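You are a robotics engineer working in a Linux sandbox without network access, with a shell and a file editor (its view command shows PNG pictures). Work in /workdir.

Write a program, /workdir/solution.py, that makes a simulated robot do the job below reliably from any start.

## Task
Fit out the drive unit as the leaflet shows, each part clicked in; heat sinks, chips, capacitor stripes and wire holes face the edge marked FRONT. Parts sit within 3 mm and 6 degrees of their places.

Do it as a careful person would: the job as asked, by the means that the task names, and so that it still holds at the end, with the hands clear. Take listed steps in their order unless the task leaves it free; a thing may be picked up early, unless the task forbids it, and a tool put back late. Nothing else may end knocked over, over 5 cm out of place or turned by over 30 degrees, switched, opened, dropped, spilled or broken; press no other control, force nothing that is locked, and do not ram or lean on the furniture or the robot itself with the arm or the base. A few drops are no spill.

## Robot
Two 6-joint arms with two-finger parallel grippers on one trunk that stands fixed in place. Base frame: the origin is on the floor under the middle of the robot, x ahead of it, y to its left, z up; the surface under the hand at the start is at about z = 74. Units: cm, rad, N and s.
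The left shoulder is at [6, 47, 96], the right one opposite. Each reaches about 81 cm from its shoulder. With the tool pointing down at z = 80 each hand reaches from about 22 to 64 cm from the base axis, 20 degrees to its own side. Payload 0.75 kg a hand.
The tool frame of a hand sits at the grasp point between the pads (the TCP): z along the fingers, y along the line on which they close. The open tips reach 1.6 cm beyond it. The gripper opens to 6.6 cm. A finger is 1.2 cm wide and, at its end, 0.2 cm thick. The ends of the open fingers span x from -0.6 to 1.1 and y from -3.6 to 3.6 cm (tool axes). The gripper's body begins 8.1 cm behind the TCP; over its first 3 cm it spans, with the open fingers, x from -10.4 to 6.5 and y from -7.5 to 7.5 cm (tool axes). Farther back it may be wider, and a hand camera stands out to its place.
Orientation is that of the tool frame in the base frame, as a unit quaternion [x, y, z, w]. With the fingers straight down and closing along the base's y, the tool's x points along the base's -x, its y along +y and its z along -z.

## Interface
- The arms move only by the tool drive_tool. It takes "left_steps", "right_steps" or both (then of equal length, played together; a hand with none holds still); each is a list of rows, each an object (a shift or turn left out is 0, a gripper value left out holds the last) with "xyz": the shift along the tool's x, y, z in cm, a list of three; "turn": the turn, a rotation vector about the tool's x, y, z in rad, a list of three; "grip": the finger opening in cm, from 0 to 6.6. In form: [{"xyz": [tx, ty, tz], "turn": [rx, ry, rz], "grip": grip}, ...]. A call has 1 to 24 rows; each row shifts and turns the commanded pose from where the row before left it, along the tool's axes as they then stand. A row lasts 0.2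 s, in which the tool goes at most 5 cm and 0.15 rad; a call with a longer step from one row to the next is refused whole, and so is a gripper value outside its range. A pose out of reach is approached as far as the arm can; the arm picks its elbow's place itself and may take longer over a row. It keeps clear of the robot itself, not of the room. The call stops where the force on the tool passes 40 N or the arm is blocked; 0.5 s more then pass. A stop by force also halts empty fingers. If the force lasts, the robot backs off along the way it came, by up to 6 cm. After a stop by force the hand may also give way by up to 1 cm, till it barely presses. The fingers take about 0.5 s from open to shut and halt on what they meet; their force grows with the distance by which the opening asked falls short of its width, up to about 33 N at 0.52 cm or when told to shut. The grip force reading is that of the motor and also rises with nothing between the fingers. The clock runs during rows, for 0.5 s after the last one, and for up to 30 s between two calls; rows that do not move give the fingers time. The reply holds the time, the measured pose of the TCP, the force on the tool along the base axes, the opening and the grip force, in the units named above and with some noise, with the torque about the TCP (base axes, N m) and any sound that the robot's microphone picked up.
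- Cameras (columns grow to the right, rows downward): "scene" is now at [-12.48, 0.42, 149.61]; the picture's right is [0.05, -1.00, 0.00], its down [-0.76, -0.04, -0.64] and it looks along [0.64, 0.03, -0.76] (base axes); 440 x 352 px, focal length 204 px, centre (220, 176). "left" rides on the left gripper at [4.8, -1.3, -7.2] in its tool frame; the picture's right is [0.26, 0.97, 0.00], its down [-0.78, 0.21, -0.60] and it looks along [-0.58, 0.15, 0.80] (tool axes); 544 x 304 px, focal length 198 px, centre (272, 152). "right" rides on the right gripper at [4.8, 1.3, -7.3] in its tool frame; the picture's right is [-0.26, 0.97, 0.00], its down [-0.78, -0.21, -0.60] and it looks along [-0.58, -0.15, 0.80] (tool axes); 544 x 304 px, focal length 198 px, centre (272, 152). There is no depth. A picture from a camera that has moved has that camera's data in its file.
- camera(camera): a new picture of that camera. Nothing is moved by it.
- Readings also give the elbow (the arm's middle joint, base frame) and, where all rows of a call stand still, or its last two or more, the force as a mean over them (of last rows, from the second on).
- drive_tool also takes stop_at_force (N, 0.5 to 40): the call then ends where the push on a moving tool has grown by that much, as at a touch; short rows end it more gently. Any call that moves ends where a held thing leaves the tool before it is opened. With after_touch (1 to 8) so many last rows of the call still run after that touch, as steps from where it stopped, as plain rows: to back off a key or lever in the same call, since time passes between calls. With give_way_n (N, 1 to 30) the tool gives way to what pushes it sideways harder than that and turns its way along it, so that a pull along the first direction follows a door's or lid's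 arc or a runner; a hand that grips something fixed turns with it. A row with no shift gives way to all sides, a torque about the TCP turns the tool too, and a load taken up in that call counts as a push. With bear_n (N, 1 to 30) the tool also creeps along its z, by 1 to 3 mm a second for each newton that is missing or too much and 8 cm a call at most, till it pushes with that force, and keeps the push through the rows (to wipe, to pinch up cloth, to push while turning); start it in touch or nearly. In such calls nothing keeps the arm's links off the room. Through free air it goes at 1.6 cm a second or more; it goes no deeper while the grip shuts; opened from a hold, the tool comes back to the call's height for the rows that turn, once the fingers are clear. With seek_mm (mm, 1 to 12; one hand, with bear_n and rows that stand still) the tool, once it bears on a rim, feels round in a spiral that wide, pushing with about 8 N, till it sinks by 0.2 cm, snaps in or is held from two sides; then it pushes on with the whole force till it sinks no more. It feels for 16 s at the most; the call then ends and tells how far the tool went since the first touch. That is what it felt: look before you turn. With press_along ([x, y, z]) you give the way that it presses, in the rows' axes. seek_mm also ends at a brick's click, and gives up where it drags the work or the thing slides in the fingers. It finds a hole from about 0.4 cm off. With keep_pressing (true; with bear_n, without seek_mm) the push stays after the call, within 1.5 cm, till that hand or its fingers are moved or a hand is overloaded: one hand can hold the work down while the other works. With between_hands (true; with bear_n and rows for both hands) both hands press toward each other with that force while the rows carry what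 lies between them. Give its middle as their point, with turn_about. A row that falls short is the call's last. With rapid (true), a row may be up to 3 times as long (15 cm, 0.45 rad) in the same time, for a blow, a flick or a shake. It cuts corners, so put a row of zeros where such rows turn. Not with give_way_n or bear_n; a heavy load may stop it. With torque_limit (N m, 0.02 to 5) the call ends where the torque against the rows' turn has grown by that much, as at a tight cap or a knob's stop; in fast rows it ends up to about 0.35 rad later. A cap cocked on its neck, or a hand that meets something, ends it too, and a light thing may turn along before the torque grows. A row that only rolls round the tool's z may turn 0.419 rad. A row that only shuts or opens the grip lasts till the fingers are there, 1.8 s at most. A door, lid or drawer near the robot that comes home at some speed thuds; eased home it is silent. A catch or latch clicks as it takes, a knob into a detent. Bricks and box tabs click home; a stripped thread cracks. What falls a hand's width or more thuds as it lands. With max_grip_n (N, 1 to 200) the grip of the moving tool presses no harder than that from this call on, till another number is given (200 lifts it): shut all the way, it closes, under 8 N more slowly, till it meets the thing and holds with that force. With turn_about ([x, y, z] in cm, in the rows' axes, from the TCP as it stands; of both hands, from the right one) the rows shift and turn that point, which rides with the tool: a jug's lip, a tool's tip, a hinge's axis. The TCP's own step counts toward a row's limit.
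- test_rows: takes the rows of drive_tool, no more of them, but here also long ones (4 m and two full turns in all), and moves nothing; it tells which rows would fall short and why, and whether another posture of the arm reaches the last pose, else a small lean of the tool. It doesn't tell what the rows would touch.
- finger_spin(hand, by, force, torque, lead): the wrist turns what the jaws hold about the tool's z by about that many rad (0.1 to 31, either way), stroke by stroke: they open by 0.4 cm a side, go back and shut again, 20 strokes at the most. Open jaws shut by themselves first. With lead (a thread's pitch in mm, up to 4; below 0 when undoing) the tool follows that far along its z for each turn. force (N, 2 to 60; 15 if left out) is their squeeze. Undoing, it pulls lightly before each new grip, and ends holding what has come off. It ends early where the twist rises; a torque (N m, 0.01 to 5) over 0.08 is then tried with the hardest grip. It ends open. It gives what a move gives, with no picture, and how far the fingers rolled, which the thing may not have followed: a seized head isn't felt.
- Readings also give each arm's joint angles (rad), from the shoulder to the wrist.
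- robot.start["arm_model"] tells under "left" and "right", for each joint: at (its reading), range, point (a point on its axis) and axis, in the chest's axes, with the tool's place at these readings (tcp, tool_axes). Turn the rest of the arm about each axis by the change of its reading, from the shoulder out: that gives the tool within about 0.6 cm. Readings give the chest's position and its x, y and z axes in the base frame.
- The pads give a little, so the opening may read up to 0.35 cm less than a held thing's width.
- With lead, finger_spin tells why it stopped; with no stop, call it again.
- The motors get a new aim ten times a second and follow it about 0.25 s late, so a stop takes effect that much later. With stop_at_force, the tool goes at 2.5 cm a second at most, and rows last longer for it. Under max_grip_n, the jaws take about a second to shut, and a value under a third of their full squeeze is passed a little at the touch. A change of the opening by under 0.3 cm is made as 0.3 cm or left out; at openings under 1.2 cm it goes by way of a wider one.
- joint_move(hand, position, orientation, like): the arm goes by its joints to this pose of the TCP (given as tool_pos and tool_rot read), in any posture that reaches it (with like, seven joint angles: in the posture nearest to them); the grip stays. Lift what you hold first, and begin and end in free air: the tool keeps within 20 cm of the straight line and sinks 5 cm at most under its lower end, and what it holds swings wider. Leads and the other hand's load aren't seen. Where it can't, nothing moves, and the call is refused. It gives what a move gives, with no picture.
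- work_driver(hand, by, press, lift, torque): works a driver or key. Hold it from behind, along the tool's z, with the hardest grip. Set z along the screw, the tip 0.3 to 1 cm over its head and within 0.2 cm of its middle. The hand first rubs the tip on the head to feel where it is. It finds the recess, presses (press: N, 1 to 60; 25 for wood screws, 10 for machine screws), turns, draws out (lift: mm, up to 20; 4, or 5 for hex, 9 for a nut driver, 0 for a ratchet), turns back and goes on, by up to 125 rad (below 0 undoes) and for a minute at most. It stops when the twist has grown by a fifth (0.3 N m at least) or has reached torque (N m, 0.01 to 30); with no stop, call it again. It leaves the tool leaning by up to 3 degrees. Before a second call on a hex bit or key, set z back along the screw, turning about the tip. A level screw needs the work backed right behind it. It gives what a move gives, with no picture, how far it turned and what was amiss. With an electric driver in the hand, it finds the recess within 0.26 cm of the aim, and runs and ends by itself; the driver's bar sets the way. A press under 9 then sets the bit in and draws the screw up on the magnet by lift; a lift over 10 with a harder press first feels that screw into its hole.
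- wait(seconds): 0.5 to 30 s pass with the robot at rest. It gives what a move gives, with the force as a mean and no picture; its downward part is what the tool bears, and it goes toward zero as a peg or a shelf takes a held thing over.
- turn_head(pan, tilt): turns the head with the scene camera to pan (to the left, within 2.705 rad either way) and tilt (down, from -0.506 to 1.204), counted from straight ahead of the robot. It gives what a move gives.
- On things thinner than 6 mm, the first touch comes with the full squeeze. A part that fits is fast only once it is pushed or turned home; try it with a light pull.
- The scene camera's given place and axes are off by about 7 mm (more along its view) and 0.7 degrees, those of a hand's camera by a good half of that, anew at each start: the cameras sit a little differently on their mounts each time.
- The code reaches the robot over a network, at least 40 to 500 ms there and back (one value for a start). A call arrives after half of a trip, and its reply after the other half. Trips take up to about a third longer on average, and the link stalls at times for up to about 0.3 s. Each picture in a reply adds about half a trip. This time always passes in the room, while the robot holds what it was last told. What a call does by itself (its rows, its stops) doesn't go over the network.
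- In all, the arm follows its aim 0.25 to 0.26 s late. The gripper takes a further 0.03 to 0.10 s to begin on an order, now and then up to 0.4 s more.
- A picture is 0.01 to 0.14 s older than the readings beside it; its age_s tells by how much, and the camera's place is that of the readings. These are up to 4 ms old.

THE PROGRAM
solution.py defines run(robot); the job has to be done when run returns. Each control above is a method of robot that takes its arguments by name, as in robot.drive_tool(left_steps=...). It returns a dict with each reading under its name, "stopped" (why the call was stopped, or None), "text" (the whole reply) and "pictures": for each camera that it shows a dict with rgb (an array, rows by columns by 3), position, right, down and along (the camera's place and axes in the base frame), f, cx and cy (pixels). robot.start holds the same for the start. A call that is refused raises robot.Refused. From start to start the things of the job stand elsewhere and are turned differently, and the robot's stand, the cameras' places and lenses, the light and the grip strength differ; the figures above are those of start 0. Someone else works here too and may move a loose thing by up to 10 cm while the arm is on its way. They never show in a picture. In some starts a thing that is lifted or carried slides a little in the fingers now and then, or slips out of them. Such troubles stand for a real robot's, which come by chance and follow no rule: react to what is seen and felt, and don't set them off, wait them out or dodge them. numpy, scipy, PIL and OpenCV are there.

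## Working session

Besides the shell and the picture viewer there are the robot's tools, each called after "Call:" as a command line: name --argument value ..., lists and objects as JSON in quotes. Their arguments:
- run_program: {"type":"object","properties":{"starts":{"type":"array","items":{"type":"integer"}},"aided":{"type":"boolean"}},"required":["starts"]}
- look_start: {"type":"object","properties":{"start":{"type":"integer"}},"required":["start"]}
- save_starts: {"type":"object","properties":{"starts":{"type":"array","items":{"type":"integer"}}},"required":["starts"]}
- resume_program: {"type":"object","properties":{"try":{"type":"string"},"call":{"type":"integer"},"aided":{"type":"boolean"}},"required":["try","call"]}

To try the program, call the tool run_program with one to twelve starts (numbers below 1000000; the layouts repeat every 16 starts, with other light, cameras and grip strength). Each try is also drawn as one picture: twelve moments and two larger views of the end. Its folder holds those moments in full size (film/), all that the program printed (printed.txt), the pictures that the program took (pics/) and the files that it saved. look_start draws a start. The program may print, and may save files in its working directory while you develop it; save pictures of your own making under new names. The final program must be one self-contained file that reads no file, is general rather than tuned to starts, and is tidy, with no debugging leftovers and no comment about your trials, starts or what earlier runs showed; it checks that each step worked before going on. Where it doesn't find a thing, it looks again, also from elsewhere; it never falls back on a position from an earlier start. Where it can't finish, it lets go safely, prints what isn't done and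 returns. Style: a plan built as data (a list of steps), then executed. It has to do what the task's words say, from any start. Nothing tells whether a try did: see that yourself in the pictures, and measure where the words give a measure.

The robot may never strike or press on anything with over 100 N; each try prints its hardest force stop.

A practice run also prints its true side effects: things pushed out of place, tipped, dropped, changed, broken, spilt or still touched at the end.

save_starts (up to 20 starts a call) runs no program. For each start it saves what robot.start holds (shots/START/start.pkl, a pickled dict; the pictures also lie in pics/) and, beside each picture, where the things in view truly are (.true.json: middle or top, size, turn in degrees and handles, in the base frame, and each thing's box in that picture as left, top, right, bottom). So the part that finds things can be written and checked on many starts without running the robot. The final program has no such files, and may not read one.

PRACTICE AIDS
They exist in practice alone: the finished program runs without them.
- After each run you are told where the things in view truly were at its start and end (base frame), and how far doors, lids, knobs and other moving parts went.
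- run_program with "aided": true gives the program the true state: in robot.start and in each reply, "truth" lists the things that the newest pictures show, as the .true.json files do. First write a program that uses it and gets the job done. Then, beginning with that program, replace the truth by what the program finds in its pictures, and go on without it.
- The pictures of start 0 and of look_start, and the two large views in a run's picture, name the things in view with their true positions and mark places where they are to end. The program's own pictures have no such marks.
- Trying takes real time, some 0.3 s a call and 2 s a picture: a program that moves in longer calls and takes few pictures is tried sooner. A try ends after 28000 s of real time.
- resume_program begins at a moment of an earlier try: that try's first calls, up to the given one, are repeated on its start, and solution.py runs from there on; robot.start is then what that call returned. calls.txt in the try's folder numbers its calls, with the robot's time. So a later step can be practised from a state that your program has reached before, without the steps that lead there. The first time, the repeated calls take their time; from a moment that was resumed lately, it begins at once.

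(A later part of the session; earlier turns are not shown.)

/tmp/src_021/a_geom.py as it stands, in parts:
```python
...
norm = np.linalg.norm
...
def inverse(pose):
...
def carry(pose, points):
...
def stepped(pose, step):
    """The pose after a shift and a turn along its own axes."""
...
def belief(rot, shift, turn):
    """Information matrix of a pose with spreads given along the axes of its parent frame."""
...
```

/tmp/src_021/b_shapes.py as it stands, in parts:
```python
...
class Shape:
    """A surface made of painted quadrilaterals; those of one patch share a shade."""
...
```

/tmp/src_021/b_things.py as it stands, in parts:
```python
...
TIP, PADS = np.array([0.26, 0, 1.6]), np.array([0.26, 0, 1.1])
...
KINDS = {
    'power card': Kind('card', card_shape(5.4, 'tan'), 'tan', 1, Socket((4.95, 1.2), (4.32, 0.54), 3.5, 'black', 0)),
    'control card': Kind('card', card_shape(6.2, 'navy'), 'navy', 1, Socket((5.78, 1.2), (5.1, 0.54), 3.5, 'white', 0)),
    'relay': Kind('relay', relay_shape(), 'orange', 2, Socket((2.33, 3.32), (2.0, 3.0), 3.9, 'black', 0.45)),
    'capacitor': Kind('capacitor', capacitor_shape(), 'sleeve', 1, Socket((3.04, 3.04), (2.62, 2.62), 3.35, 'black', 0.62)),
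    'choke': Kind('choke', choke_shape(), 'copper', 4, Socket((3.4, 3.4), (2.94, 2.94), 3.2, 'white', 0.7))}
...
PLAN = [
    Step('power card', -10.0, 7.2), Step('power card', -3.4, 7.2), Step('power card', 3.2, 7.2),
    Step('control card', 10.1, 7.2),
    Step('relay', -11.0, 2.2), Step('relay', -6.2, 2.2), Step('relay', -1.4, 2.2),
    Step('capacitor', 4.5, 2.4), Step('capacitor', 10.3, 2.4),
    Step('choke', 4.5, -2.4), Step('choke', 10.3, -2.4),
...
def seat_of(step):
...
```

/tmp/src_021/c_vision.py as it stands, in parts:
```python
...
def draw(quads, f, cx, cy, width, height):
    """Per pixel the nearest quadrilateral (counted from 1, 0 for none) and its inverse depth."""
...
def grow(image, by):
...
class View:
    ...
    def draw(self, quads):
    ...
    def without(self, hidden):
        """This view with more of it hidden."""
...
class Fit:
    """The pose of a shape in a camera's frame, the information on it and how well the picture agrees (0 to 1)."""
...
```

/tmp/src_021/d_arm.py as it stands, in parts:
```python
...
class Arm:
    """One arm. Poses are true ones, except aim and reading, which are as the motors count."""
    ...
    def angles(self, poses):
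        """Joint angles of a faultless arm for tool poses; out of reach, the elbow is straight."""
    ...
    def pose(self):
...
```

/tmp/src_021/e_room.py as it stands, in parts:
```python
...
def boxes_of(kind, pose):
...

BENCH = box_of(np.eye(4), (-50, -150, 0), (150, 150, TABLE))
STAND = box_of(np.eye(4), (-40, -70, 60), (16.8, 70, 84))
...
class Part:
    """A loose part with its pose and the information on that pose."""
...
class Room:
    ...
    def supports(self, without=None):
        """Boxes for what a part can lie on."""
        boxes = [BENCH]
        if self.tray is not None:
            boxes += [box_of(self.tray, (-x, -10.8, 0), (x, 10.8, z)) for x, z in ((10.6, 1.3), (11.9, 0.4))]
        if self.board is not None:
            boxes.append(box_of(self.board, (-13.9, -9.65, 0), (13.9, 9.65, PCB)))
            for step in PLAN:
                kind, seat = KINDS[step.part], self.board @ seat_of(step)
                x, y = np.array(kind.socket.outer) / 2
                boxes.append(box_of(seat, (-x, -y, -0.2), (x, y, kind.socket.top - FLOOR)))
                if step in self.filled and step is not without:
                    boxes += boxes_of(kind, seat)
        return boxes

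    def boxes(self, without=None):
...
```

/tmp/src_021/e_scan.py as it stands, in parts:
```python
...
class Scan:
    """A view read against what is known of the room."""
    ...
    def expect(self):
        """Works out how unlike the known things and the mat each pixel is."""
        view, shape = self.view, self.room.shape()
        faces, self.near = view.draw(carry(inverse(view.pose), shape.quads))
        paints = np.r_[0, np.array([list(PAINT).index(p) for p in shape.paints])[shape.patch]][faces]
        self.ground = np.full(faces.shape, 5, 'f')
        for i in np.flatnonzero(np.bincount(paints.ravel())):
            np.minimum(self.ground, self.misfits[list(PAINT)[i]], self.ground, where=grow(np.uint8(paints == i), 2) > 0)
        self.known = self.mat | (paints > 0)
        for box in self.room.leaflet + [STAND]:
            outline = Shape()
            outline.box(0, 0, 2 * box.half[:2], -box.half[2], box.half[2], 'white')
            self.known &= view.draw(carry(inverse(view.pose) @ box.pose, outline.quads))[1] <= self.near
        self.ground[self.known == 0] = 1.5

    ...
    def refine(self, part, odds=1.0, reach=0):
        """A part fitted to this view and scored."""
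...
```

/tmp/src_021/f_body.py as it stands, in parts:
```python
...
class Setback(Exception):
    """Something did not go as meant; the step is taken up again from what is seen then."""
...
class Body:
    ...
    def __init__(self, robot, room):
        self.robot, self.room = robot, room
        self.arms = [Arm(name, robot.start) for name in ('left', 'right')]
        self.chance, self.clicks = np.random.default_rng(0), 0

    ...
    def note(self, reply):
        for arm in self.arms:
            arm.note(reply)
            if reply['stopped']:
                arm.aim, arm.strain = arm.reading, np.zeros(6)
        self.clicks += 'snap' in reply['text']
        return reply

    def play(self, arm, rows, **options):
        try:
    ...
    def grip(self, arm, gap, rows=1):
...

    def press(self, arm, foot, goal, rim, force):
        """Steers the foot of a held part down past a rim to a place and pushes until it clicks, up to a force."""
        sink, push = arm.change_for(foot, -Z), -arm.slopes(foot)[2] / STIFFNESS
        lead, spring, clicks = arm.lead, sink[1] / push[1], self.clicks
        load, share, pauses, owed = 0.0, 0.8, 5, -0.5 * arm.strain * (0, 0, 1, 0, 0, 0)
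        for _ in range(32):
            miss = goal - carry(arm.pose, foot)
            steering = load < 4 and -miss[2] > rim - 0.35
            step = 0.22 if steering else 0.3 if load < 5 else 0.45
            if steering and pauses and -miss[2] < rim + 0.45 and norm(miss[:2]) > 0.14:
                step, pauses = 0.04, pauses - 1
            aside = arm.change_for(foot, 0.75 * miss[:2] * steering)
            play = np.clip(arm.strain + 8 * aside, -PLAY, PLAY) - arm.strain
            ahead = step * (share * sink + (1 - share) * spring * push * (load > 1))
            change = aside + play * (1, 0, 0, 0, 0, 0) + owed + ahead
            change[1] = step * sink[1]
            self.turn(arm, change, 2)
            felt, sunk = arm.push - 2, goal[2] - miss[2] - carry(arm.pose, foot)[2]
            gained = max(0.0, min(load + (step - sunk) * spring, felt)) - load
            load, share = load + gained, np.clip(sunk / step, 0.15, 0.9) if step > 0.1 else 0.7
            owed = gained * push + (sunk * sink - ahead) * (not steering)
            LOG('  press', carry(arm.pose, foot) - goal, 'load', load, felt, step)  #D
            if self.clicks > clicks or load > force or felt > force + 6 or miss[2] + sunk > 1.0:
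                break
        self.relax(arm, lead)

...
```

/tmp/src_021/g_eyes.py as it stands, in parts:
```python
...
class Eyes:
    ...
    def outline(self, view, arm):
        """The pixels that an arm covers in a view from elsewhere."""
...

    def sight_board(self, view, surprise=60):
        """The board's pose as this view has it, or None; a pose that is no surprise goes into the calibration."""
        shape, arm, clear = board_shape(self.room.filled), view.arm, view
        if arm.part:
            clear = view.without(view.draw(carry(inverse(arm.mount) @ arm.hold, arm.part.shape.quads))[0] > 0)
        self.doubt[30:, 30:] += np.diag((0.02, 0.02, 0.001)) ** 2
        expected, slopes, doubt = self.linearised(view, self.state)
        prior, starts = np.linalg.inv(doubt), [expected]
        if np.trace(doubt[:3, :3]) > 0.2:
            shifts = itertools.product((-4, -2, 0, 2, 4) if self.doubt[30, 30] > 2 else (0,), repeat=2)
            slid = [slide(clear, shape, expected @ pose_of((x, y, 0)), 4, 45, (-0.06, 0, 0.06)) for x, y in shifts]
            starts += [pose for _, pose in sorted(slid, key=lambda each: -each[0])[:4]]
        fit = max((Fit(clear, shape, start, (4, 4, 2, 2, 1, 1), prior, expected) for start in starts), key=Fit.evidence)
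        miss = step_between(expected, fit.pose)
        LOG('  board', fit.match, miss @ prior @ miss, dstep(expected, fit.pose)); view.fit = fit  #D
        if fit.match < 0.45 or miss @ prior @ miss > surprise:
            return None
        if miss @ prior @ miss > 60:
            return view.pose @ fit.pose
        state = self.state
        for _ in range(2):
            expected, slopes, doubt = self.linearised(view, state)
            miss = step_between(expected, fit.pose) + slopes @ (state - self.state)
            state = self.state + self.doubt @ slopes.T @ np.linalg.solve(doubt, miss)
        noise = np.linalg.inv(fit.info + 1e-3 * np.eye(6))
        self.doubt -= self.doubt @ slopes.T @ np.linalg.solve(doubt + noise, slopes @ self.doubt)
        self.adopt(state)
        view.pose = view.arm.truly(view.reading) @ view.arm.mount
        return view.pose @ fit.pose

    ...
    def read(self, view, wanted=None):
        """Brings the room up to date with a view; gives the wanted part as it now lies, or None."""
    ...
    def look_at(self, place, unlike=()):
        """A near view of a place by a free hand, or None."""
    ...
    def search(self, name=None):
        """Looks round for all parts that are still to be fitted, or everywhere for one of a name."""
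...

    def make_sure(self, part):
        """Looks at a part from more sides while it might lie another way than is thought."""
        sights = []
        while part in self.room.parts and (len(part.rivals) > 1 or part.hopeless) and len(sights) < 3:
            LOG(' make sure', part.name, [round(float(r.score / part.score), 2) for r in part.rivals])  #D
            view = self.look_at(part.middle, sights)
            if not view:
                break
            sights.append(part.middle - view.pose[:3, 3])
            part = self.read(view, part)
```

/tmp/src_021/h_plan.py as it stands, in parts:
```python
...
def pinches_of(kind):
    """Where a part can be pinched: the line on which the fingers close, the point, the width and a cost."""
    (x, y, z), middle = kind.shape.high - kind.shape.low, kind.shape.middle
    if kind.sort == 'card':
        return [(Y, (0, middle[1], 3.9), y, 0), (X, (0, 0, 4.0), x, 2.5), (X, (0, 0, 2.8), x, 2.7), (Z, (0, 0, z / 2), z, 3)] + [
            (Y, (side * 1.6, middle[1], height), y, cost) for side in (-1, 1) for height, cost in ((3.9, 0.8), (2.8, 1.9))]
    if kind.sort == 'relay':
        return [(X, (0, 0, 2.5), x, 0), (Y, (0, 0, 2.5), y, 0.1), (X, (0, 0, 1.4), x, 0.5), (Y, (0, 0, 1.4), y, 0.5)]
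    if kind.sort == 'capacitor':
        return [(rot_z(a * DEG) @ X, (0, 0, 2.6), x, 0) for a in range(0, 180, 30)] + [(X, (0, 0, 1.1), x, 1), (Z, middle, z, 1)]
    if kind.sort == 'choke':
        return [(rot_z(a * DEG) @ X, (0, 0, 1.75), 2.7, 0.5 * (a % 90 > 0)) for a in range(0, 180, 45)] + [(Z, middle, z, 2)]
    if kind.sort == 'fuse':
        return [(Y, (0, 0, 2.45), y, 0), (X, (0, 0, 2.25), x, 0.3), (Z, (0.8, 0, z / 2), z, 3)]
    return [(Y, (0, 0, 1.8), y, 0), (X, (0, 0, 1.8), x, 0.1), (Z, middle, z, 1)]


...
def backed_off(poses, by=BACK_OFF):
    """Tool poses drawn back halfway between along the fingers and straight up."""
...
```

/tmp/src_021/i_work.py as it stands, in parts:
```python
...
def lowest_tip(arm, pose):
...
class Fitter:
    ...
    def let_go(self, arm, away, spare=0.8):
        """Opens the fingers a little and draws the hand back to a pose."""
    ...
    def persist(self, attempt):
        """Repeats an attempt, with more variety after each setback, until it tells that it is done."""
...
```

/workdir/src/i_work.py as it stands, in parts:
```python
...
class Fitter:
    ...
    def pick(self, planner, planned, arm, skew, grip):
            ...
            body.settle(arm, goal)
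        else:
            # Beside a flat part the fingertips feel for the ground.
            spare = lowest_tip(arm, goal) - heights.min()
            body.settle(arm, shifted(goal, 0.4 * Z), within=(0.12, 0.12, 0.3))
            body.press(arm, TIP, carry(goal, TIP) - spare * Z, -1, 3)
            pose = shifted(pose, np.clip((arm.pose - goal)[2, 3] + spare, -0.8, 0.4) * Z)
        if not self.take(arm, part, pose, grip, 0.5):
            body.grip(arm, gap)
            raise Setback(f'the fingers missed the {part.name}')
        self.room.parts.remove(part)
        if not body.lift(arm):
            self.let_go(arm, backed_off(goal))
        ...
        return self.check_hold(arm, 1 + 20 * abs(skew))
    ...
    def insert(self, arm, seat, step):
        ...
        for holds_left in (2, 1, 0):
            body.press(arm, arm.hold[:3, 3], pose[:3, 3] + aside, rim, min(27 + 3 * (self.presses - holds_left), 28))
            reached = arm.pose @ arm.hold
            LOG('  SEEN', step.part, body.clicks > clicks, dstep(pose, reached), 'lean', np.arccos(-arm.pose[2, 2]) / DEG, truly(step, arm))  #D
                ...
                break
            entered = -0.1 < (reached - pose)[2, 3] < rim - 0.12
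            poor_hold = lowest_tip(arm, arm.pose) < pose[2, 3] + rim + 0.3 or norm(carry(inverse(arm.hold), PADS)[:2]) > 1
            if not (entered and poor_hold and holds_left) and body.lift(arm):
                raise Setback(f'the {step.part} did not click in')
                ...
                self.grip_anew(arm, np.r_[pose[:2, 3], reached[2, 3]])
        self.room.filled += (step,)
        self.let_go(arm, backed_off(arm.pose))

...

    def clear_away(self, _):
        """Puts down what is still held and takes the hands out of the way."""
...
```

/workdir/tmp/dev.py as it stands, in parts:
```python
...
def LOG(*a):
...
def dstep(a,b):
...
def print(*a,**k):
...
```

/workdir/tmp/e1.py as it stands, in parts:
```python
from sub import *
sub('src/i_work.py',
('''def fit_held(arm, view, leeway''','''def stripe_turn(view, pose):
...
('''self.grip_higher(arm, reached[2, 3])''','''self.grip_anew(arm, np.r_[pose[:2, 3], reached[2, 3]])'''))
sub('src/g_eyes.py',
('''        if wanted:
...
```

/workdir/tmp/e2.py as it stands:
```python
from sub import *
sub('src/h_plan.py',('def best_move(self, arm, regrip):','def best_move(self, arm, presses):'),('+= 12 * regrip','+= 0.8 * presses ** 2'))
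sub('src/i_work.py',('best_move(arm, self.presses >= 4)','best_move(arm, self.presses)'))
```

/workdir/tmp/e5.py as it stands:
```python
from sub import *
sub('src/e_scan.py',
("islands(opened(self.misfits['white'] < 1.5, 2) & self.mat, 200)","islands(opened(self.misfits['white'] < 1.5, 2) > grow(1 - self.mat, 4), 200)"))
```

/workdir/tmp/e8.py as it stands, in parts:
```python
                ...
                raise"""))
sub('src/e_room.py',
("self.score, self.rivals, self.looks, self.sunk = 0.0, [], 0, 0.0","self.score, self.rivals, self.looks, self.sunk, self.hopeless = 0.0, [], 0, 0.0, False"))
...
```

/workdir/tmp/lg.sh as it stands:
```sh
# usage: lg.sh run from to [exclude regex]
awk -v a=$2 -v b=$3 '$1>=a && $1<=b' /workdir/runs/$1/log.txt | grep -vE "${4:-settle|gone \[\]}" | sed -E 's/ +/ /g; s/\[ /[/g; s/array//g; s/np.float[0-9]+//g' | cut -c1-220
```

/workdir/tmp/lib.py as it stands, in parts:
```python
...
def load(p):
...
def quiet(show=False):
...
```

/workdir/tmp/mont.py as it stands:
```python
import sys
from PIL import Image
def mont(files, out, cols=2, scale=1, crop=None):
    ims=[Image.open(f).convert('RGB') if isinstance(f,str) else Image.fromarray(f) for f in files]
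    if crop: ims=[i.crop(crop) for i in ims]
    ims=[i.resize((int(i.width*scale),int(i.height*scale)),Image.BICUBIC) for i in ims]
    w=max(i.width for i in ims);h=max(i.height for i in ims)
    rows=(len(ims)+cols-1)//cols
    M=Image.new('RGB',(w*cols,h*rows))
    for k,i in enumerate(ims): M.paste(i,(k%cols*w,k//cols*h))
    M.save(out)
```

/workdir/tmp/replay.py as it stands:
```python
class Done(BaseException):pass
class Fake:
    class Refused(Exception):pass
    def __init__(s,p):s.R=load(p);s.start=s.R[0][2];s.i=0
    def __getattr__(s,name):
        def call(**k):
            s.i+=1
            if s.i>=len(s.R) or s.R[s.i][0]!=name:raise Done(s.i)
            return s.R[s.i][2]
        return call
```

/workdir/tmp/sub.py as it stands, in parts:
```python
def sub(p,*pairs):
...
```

View /workdir/tmp/a.png

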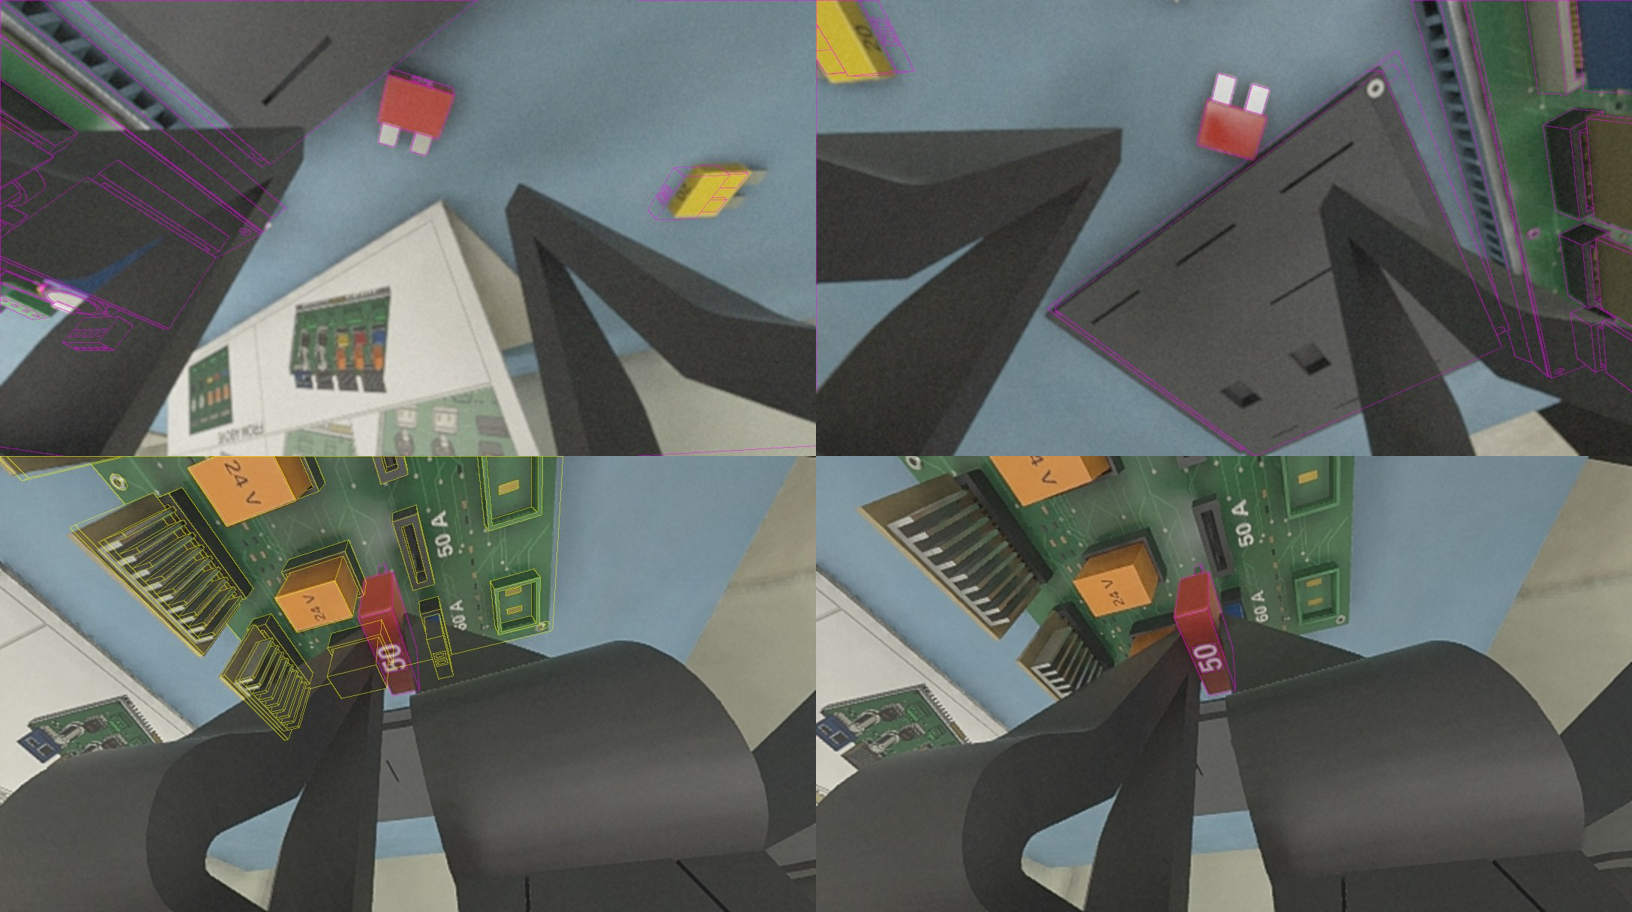

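```bash
cd /workdir && cat src/d_arm.py; cat > tmp/d5.py <<'E'
exec(open('/workdir/tmp/lib.py').read());quiet()
R=load(sys.argv[1])
for n in eval(sys.argv[2]):
    r=R[n][2];s=sys.argv[3]
    if 'time' in r:print(n,np.array(r[s+'_tool_pos']),r[s+'_contact_force'],np.array(r[s+'_joint angles']),(r['stopped'] or '')[:20])
E
python3 tmp/d5.py 021_start51 '[630,632,634,638,641,644,645,646,683,721]' left
```

```text
# ---------------------------------------------------------------- the arms

UPPER_ARM, FOREARM, HAND = 30.594, 30.0, 20.0
OPEN = 6.6
DOWN = np.diag([-1.0, 1.0, -1.0])
# Waist, upper arm from the vertical, elbow bend, forearm roll, wrist pitch, wrist spin.
LOWEST = np.array([-2.0, -0.9, 0.36, -2.85, 0.25, -2.88])
HIGHEST = np.array([2.0, 1.385, 2.8, 2.85, 2.06, 2.88])
# How far each joint trails its command.
PLAY = np.array([0.0021, 0.016, 0.0065, 0.0025, 0.0025, 0.002])
# In N cm for each rad.
STIFFNESS = np.array([150, 275, 320, 130, 140, 50]) * 100.0
# Spreads of an arm's errors: six joint zeros, the place of its base, the seat of its gripper.
ARM_SPREADS = np.r_[0.012, 0.012, 0.015, 0.05, 0.05, 0.05, 0.6, 0.6, 0.6, 0.15, 0.1, 0.15, 0.006, 0.006, 0.006]


def turns(axis, angles):
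    """Rotations about the x, y or z axis (0, 1, 2) for an array of angles."""
    i, j = (axis + 1) % 3, (axis + 2) % 3
    out = np.zeros(np.shape(angles) + (3, 3))
    out[..., axis, axis] = 1
    out[..., i, i] = out[..., j, j] = np.cos(angles)
    out[..., j, i] = np.sin(angles)
    out[..., i, j] = -out[..., j, i]
    return out


def poses_of(places, rots):
    out = np.zeros(np.broadcast_shapes(np.shape(places)[:-1], np.shape(rots)[:-2]) + (4, 4))
    out[..., :3, :3], out[..., :3, 3], out[..., 3, 3] = rots, places, 1
    return out


def slack(joints):
    """How far the joints stay within their working ranges; below 0 they are outside."""
    return np.minimum(joints - LOWEST, HIGHEST - joints).min(-1)


class Arm:
    """One arm. Poses are true ones, except aim and reading, which are as the motors count."""

    def __init__(self, name, start):
        self.name, self.side = name, 1 if name == 'left' else -1
        self.shoulder = np.array([6.0, 47.0 * self.side, 96.0])
        self.errors = np.zeros(len(ARM_SPREADS))
        self.note(start)
        self.aim, self.strain = self.reading, np.zeros(6)
        along, right = np.array([-0.577, 0.153 * self.side, 0.8023]), np.array([0.2563 * self.side, 0.9666, 0])
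        self.mount = pose_of((4.82, -1.28 * self.side, -7.25), rot_of(vector_of(np.c_[right, np.cross(along, right), along])))
        self.part = self.hold = self.pinch = None

    def note(self, reply):
        turn = Rotation.from_quat(reply[f'{self.name}_tool_rot'])
        self.reading = pose_of(reply[f'{self.name}_tool_pos'], turn.as_matrix())
        self.gap, self.push = reply[f'{self.name}_finger_gap'], reply[f'{self.name}_contact_force'][2]

    def links(self, joints):
        """Elbow, wrist and tool pose for joint angles."""
        waist, upper, bend, roll, pitch, spin = np.moveaxis(joints, -1, 0)
        base = turns(2, waist)
        fore = base @ turns(1, upper + bend)
        rot = fore @ turns(2, roll) @ turns(1, pitch) @ turns(2, spin)
        elbow = self.shoulder + UPPER_ARM * (base @ turns(1, upper))[..., 2]
        wrist = elbow + FOREARM * fore[..., 2]
        return elbow, wrist, poses_of(wrist + HAND * rot[..., 2], rot)

    def angles(self, poses):
        """Joint angles of a faultless arm for tool poses; out of reach, the elbow is straight."""
        wrist = poses[..., :3, 3] - HAND * poses[..., :3, 2] - self.shoulder
        span = norm(wrist, axis=-1)
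        waist = np.arctan2(wrist[..., 1], wrist[..., 0])
        bend = np.arccos(np.clip((span ** 2 - UPPER_ARM ** 2 - FOREARM ** 2) / (2 * UPPER_ARM * FOREARM), -1, 1))
        upper = np.arccos(wrist[..., 2] / span) - np.arctan2(FOREARM * np.sin(bend), UPPER_ARM + FOREARM * np.cos(bend))
        rest = np.swapaxes(turns(2, waist) @ turns(1, upper + bend), -1, -2) @ poses[..., :3, :3]
        return np.stack([waist, upper, bend, np.arctan2(rest[..., 1, 2], rest[..., 0, 2]),
                         np.arccos(rest[..., 2, 2].clip(-1, 1)), np.arctan2(rest[..., 2, 1], -rest[..., 2, 0])], -1)

    def joints_for(self, poses):
        """True joint angles for true tool poses."""
        return self.angles(pose_of(-self.errors[6:9]) @ poses @ inverse(stepped(np.eye(4), self.errors[9:])))

    def counted(self, joints):
        """The pose that the motors count at true joint angles."""
        return self.links(joints - self.errors[:6])[2]

    def truly(self, reading, errors=None):
        errors = self.errors if errors is None else errors
        return stepped(shifted(self.links(self.angles(reading) + errors[:6])[2], errors[6:9]), errors[9:])

    @property
    def pose(self):
        return self.truly(self.reading)

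    @property
    def joints(self):
        return self.angles(self.reading) + self.errors[:6]

    @property
    def lead(self):
        """How far the joints are commanded ahead of their readings, beyond their play."""
        return self.angles(self.aim) - self.angles(self.reading) - self.strain

    def slopes(self, point):
        """How a point of the hand moves with each joint."""
        places = self.links(self.joints + 1e-4 * np.eye(7, 6, -1))[2][:, :3] @ np.r_[point, 1]
        return (places[1:] - places[0]).T / 1e-4

    def change_for(self, point, shift):
        """Joint changes that shift a point of the hand a little and spare the joints with much friction."""
        slopes = self.slopes(point)[:len(shift)]
        shares = slopes * (1, len(shift) - 2, 0, 0.3, 1, 0)
        return np.linalg.solve(shares @ slopes.T + 2 * np.eye(len(shift)), shift) @ shares

    def fingers(self, view, mount=None):
        quads = carry(inverse(self.mount if mount is None else mount), hand_shape(self.gap).quads)
        return (view.draw(quads)[0] > 0).astype('f')

    def find_mount(self, views):
        """Finds where the camera sits on the gripper from the outline of the fingers in several views."""
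        images = [blur(view.rgb.astype('f'), 0.6) for view in views]
        lit = [(a.max(2) > 125) | ((a.max(2) - a.min(2) > 24) & (a.max(2) > 80)) for a in images]
        dark = cv2.morphologyEx((np.mean(lit, 0) < 0.2).astype('f'), cv2.MORPH_OPEN, np.ones((3, 3)))
        weights = np.zeros((views[0].height // 2, views[0].width // 2), 'f')
        weights[:120] = shrink(grow(self.fingers(views[0]), 16), 2)[:120]
        weights[:, 70:200] *= 2.5
        prior, step = 3 / np.repeat((0.3, 0.005), 3) ** 2, np.zeros(6)
        for sigma in (6, 6, 4, 3, 2, 2, 1.2, 1.2, 1.2):
            drawn, *others = (blur(shrink(self.fingers(views[0], stepped(self.mount, step + d)), 2), sigma).ravel()
                              for d in np.eye(7, 6, -1) * np.repeat((0.04, 0.004), 3))
            slopes = (np.array(others) - drawn) / np.repeat((0.04, 0.004), 3)[:, None]
            miss = blur(shrink(dark, 2), sigma).ravel() - drawn
            weighted = slopes * weights.ravel() / (1 + (miss / 0.3) ** 2)
            step += np.linalg.solve(weighted @ slopes.T + np.diag(prior), weighted @ miss - prior * step)
        self.mount = stepped(self.mount, step)


630 [61.92 20.78 81.81] [3.0, -2.8, 2.2] [ 0.44  1.09  0.    0.59 -0.    1.34 -0.46] 
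632 [61.63 20.71 78.32] [1.0, -0.9, 2.0] [ 0.45  1.12  0.    0.63 -0.01  1.27 -0.47] 
634 [62.47 20.4  76.82] [-15.0, 7.3, 2.1] [ 0.45  1.18  0.    0.58 -0.01  1.24 -0.46] 
638 [62.1  20.46 76.42] [-0.8, 1.2, 2.3] [ 0.45  1.18  0.    0.59 -0.01  1.24 -0.47] 
641 [62.21 20.49 76.29] [16.8, -6.4, 9.3] [ 0.45  1.19  0.    0.58 -0.01  1.24 -0.46] 
644 [62.38 20.53 76.49] [15.7, -5.6, 3.7] [ 0.44  1.19  0.    0.56 -0.02  1.26 -0.46] 
645 [61.97 20.71 76.71] [0.7, -0.1, -1.6] [ 0.44  1.18  0.    0.56 -0.01  1.28 -0.45] stopped in row 6 (le
646 [62.94 21.7  77.19] [-13.7, 5.8, -1.1] [ 0.43  1.17  0.    0.58 -0.02  1.25 -0.42] stopped in row 3 (le
683 [62.83 22.56 77.34] [-11.8, 5.5, 1.1] [ 0.41  1.15  0.    0.61 -0.03  1.25  1.17] stopped in row 15 (l
721 [62.23 21.15 77.37] [-0.4, 0.8, 2.4] [0.42 1.09 0.   0.73 0.04 1.14 2.67] stopped in row 3 (le
```

```bash
cd /workdir; cat > tmp/d6.py <<'E'
exec(open('/workdir/tmp/lib.py').read());quiet()
R=load('021_start51')
for n,(nm,k,r) in enumerate(R):
    if r.get('stopped'):
        p=[x[2] for x in R[:n] if 'time' in x[2]][-1];a=Arm('left',p);P=a.reading;row=int(r['stopped'].split()[3])
        print(n,len(k['left_steps']),r['stopped'][:330]);print('  from',P[:3,3],'gap',a.gap,'to',r['left_tool_pos'],r['left_finger_gap'])
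        for i,s in enumerate(k['left_steps'][:row]):
            P=stepped(P,np.r_[s['xyz'],s['turn']])
            if i in(0,row-2,row-1):print('   ',i+1,P[:3,3],a.angles(P)[2].round(2),s.get('grip'))
E
python3 tmp/d6.py | sed 's/the force on the tool passed its limit//; s/(the readings are from after the stop)//' | head -50
```

```text
645 9 stopped in row 6 (left hand):  at 40 N ; the commanded pose is now the measured one
  from [62.38 20.53 76.49] gap 3.48 to [61.97, 20.71, 76.71] 3.48
    1 [62.47 20.49 77.27] 0.37 None
    5 [62.53 20.62 81.79] 0.37 None
    6 [62.45 20.71 83.16] 0.36 None
646 3 stopped in row 3 (left hand):  at 46 N ; the commanded pose is now the measured one
  from [61.97 20.71 76.71] gap 3.48 to [62.94, 21.7, 77.19] 6.4
    1 [61.98 20.71 77.9 ] 0.38 6.3420000000000005
    2 [61.93 20.75 80.27] 0.4 None
    3 [61.87 20.79 81.45] 0.41 None
667 9 stopped in row 6 (left hand):  at 40 N ; the commanded pose is now the measured one
  from [61.98 20.18 76.86] gap 3.48 to [62.06, 20.06, 77.97] 3.51
    1 [62.06 20.14 77.64] 0.38 None
    5 [62.14 20.24 81.97] 0.38 None
    6 [62.07 20.32 83.28] 0.37 None
682 9 stopped in row 6 (left hand):  at 46 N ; the commanded pose is now the measured one
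  from [62.   20.31 76.54] gap 3.4 to [61.97, 20.41, 76.71] 3.44
    1 [62.07 20.28 77.32] 0.41 None
    5 [62.06 20.42 81.82] 0.42 None
    6 [61.96 20.51 83.18] 0.42 None
683 24 stopped in row 15 (left hand):  at 46 N ; the commanded pose is now the measured one
  from [61.97 20.41 76.71] gap 3.44 to [62.83, 22.56, 77.34] 6.33
    1 [61.96 20.42 76.78] 0.39 6.3420000000000005
    14 [61.58 20.72 79.6 ] 0.45 None
    15 [61.54 20.75 79.82] 0.46 None
684 8 stopped in row 7 (left hand):  at 45 N ; the commanded pose is now the measured one
  from [62.83 22.56 77.34] gap 6.33 to [62.71, 22.66, 79.5] 5.59
    1 [62.9  22.53 78.11] 0.43 None
    6 [62.82 22.71 84.41] 0.41 None
    7 [62.76 22.77 85.39] 0.4 None
703 9 stopped in row 6 (left hand):  at 40 N ; the commanded pose is now the measured one
  from [61.99 20.28 76.6 ] gap 3.51 to [61.49, 20.66, 76.75] 3.48
    1 [62.04 20.25 77.37] 0.51 None
    5 [61.69 20.59 81.32] 0.54 None
    6 [61.84 20.57 83.07] 0.53 None
720 9 stopped in row 5 (left hand):  at 40 N ; the commanded pose is now the measured one
  from [61.53 20.36 76.43] gap 3.48 to [61.49, 20.38, 76.64] 3.44
    1 [61.6  20.33 77.2 ] 0.54 None
    4 [61.52 20.68 79.88] 0.55 None
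    5 [61.45 20.8  81.23] 0.56 None
721 3 stopped in row 3 (left hand):  at 52 N ; the commanded pose is now the measured one
  from [61.49 20.38 76.64] gap 3.44 to [62.23, 21.15, 77.37] 5.99
    1 [61.47 20.45 77.89] 0.54 6.3420000000000005
    2 [61.35 20.62 80.38] 0.54 None
    3 [61.25 20.72 81.63] 0.54 None
```

```bash
cd /workdir && sh tmp/lg.sh 021_start58 203 275 'gone \[\]|look at|None$|tray|board' | cut -c1-130 | grep -v " hold " | awk '!/press/ || $1>=220 && $1<=240' | head -34;  for a in "56 195 225" "60 160 190"; do set -- $a; sh tmp/lg.sh 021_start$1 $2 $3 | grep -E "SEEN|HIGH"; done
```

```text
203 373 SETBACK the control card may have slid
207 380 INSPECTED [0.06 0.11 -0.16 1.07 -5.26 0.54]
207 380 move 0 1.53 0
209 388 settle [0.21 -0.04 -3.49] [-0.16 -0.29 -0.03]
210 391 settle [0.04 -0.16 -0. ] [-0.12 -0.18 0.02]
211 391 settle [0.13 -0.17 -1.18] [0.09 -0.62 0.46]
212 393 settle [-0.04 0. 0.02] [0.13 0.15 -0.01]
212 393 over [-0. 0.03 1.68 0.09 -0.16 -0.09]
220 403 press [0.06 -0.15 0.71] load 6.92 9.0 0.3
221 404 press [0.01 -0.24 0.54] load 9.66 12.2 0.45
222 406 press [0.01 -0.25 0.52] load 13.78 16.1 0.45
223 407 press [0.03 -0.25 0.51] load 18.04 21.6 0.45
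224 408 press [0.01 -0.26 0.49] load 22.2 25.9 0.45
225 409 press [0.03 -0.31 0.48] load 26.42 27.9 0.45
227 411 SEEN control card False [0.25 0.14 0.49 0.62 -1.19 -0.62] lean 42.82 [('true', ([-0.28, -0.22, 0.5 ]), -1.0, 13)]
227 411 HIGHER 0.0 -2.01
228 412 settle [0.51 1.85 -0.06] [0.1 -0.28 -0.16]
229 414 settle [0.09 0.18 0.09] [-0.14 0.2 -0.24]
230 415 settle [-0.02 -0.02 0.11] [0.46 0.36 -0.07]
232 418 press [0.1 -0.28 0.5 ] load 2.9 8.1 0.3
233 419 press [0.08 -0.27 0.49] load 5.8 8.3 0.3
234 420 press [0.06 -0.26 0.48] load 10.05 13.0 0.45
235 422 press [0.08 -0.26 0.49] load 14.41 18.8 0.45
236 423 press [0.04 -0.26 0.47] load 18.64 19.3 0.45
237 424 press [0.05 -0.26 0.48] load 22.1 22.1 0.45
238 425 press [0.06 -0.26 0.47] load 25.8 25.8 0.45
239 426 press [0.06 -0.26 0.47] load 29.6 29.6 0.45
241 428 SEEN control card False [0.21 0.09 0.48 0.38 -0.94 -0.9 ] lean 42.66 [('true', ([-0.28, -0.22, 0.5 ]), -1.0, 12)]
243 432 SETBACK the control card did not click in
247 439 INSPECTED [-1.22 -0.05 0.02 -1.17 15.52 -1.38]
247 439 move 0 2.78 0
249 447 settle [0.17 0.16 -3.63] [-0.33 -0.12 0.26]
250 450 settle [-0.06 -0.04 0.02] [-0.01 0.02 -0.23]
251 450 settle [0.03 -0.07 -0.99] [0.57 -0.74 -0.24]
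204 297 SEEN control card False [-0.42 0.08 0. -0.86 1.77 0.86] lean 39.08 [('true', ([-0.25, -0.24, 0.3 ]), 1.0, 5)]
204 297 HIGHER 0.0 1.94
170 232 SEEN power card False [0.06 -0.06 0.72 -0.34 -0.84 0.71] lean 46.0 [('true', ([-0.3, -0.7, 0.9]), 1.0, 2)]
170 232 HIGHER 0.0 1.67
185 248 SEEN power card True [-0.48 -0.15 0.07 -1.9 -0.57 1.69] lean 45.6 [('true', ([0. , -0.6, 0. ]), 1.0, 1)]
```

```bash
cd /workdir && cat > tmp/e3.py <<'E'
from sub import *
sub('src/f_body.py',
('''    def press(self, arm, foot, goal, rim, force):
        """Steers the foot of a held part down past a rim to a place and pushes until it clicks, up to a force."""''',
'''    def press(self, arm, foot, goal, rim, force, beyond=1.0):
        """Steers a point of the hand down past a rim to a place and pushes until it clicks, up to a force and a depth."""'''),
('miss[2] + sunk > 1.0:','miss[2] + sunk > beyond:'),
('self.chance, self.clicks = np.random.default_rng(0), 0','self.chance, self.clicks, self.pops = np.random.default_rng(0), 0, []'),
('''        self.clicks += 'snap' in reply['text']
''','''        self.clicks += 'snap' in reply['text']
        if re.search(r'\\bpop\\b', reply['text']):
            self.pops.append(min((arm.pose[:3, 3] for arm in self.arms), key=self.room.off_board))
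'''))
sub('src/e_room.py',('''BENCH = box_of''','''def quads_of(box):
    shape = Shape()
    shape.box(0, 0, 2 * box.half[:2], -box.half[2], box.half[2], 'white')
    return carry(box.pose, shape.quads)


BENCH = box_of'''))
sub('src/e_scan.py',('''            outline = Shape()
            outline.box(0, 0, 2 * box.half[:2], -box.half[2], box.half[2], 'white')
            self.known &= view.draw(carry(inverse(view.pose) @ box.pose, outline.quads))[1] <= self.near
''','''            self.known &= view.draw(carry(inverse(view.pose), quads_of(box)))[1] <= self.near
'''))
sub('src/g_eyes.py',('''        fit = max((Fit(clear, shape, start, (4, 4, 2, 2, 1, 1), prior, expected) for start in starts), key=Fit.evidence)
''','''        fits = (Fit(self.without_cards(clear, start), shape, start, (4, 4, 2, 2, 1, 1), prior, expected) for start in starts)
        fit = max(fits, key=Fit.evidence)
'''),
('''    def sight_board(''','''    def without_cards(self, view, board):
        """A view of the board at a pose without the fitted cards, which lean a little in their slots."""
        quads = [quads_of(box) for step in self.room.filled if KINDS[step.part].sort == 'card'
                 for box in boxes_of(KINDS[step.part], board @ seat_of(step))]
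        return view.without(grow(view.draw(np.vstack(quads))[1], 2) > 0) if quads else view

    def sight_board('''),
('''    def make_sure(''','''    def find_popped(self, place):
        """Lists as loose again the fitted part near a place that has come out of its socket."""
        room, filled, worst, rest, popped = self.room, self.room.filled, 0.35, self.room.filled, []
        for step in filled:
            seated = Part(step.part, room.board @ seat_of(step), belief(np.eye(3), 0.5, 0.15))
            view = norm((seated.middle - place)[:2]) < 10 and self.look_at(seated.middle)
            if view and self.sight_board(view) is not None:
                room.filled = tuple(other for other in filled if other != step)
                scan = Scan(view, room)
                scan.expect()
                part = scan.refine(seated, reach=24)
                off = norm(part.middle - seated.middle) if part.score else 0.45
                LOG('  popped?', step, off, part.match, dstep(seated.pose, part.pose))  #D
                if off > worst:
                    part.score, part.rivals = 1.0, [part]
                    worst, rest, popped = off, room.filled, [part]
                room.filled = filled
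        room.filled, room.parts = rest, room.parts + popped

    def make_sure('''))
sub('src/i_work.py',
('''            body.grip(arm, gap)
            raise Setback(f'the fingers missed''','''            self.let_go(arm, backed_off(goal), 0.5)
            raise Setback(f'the fingers missed'''),
('''            body.press(arm, arm.hold[:3, 3], pose[:3, 3] + aside, rim, min(27 + 3 * (self.presses - holds_left), 28))
''','''            # The thin control card would swivel in a hold beside its middle, so it is only stood in its slot from there.
            lopsided = norm(carry(inverse(arm.hold), PADS)[:2]) > 1
            gentle = lopsided and step.part == 'control card'
            force = 7 if gentle else min(27 + 3 * (self.presses - holds_left), 28)
            body.press(arm, arm.hold[:3, 3], pose[:3, 3] + aside, rim, force, 0.2 if gentle else 0.7)
'''),
('''            entered = -0.1 < (reached - pose)[2, 3] < rim - 0.12
            poor_hold = lowest_tip(arm, arm.pose) < pose[2, 3] + rim + 0.3 or norm(carry(inverse(arm.hold), PADS)[:2]) > 1
''','''            entered = -0.15 < (reached - pose)[2, 3] < rim + (0.3 if gentle else -0.12)
            poor_hold = lopsided or lowest_tip(arm, arm.pose) < pose[2, 3] + rim + 0.3
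'''),
('''        self.room.filled += (step,)
        self.let_go''','''        self.room.filled = tuple(other for other in PLAN if other == step or other in self.room.filled)
        self.let_go'''),
('''    def clear_away(''','''    def check_pops(self, _):
        while self.body.pops:
            self.eyes.find_popped(self.body.pops[-1])
            self.body.pops.pop()
        return True

    def clear_away('''),
('''        for step in PLAN:
            LOG('STEP', step, 'cpu', time.process_time())  #D
            if not fitter.persist(partial(fitter.advance, step)):
                if fitter.persist(fitter.clear_away): continue  #D
                break
    fitter.persist(fitter.clear_away)
    left = [step.part for step in PLAN if step not in fitter.clicked]
''','''        for _ in range(2 * len(PLAN)):
            step = next((step for step in PLAN if step not in fitter.room.filled), None)
            LOG('STEP', step, 'cpu', time.process_time())  #D
            if not (step and fitter.persist(partial(fitter.advance, step)) and fitter.persist(fitter.check_pops)):
                break
    fitter.persist(fitter.clear_away)
    left = [step.part for step in PLAN if step not in fitter.clicked or step not in fitter.room.filled]
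'''))
sub('src/h_plan.py',("(X, (0, 0, 2.25), x, 0.3), (Z, (0.8, 0, z / 2), z, 3)]","(X, (0, 0, 2.25), x, 0.3), (X, (0, 0, 1.6), x, 1.2), (X, (0, 0, 2.85), x, 1.2),\n                (Z, (0.8, 0, z / 2), z, 3.5), (Z, (-0.8, 0, z / 2), z, 3.5)]"))
E
PYTHONPATH=tmp python3 tmp/e3.py; head -22 src/a_geom.py
```

```text
"""Fits out the drive unit: finds each part, brings it to its socket and clicks it in."""
import itertools
from collections import Counter, namedtuple
from contextlib import suppress
from copy import copy
from functools import cached_property, lru_cache, partial

import cv2
import numpy as np
from scipy import sparse
from scipy.spatial.distance import cdist
from scipy.spatial.transform import Rotation

cv2.setNumThreads(1)

# ---------------------------------------------------------------- geometry (cm, rad; poses are 4 x 4)

X, Y, Z = np.eye(3)
DEG = np.pi / 180
norm = np.linalg.norm
```

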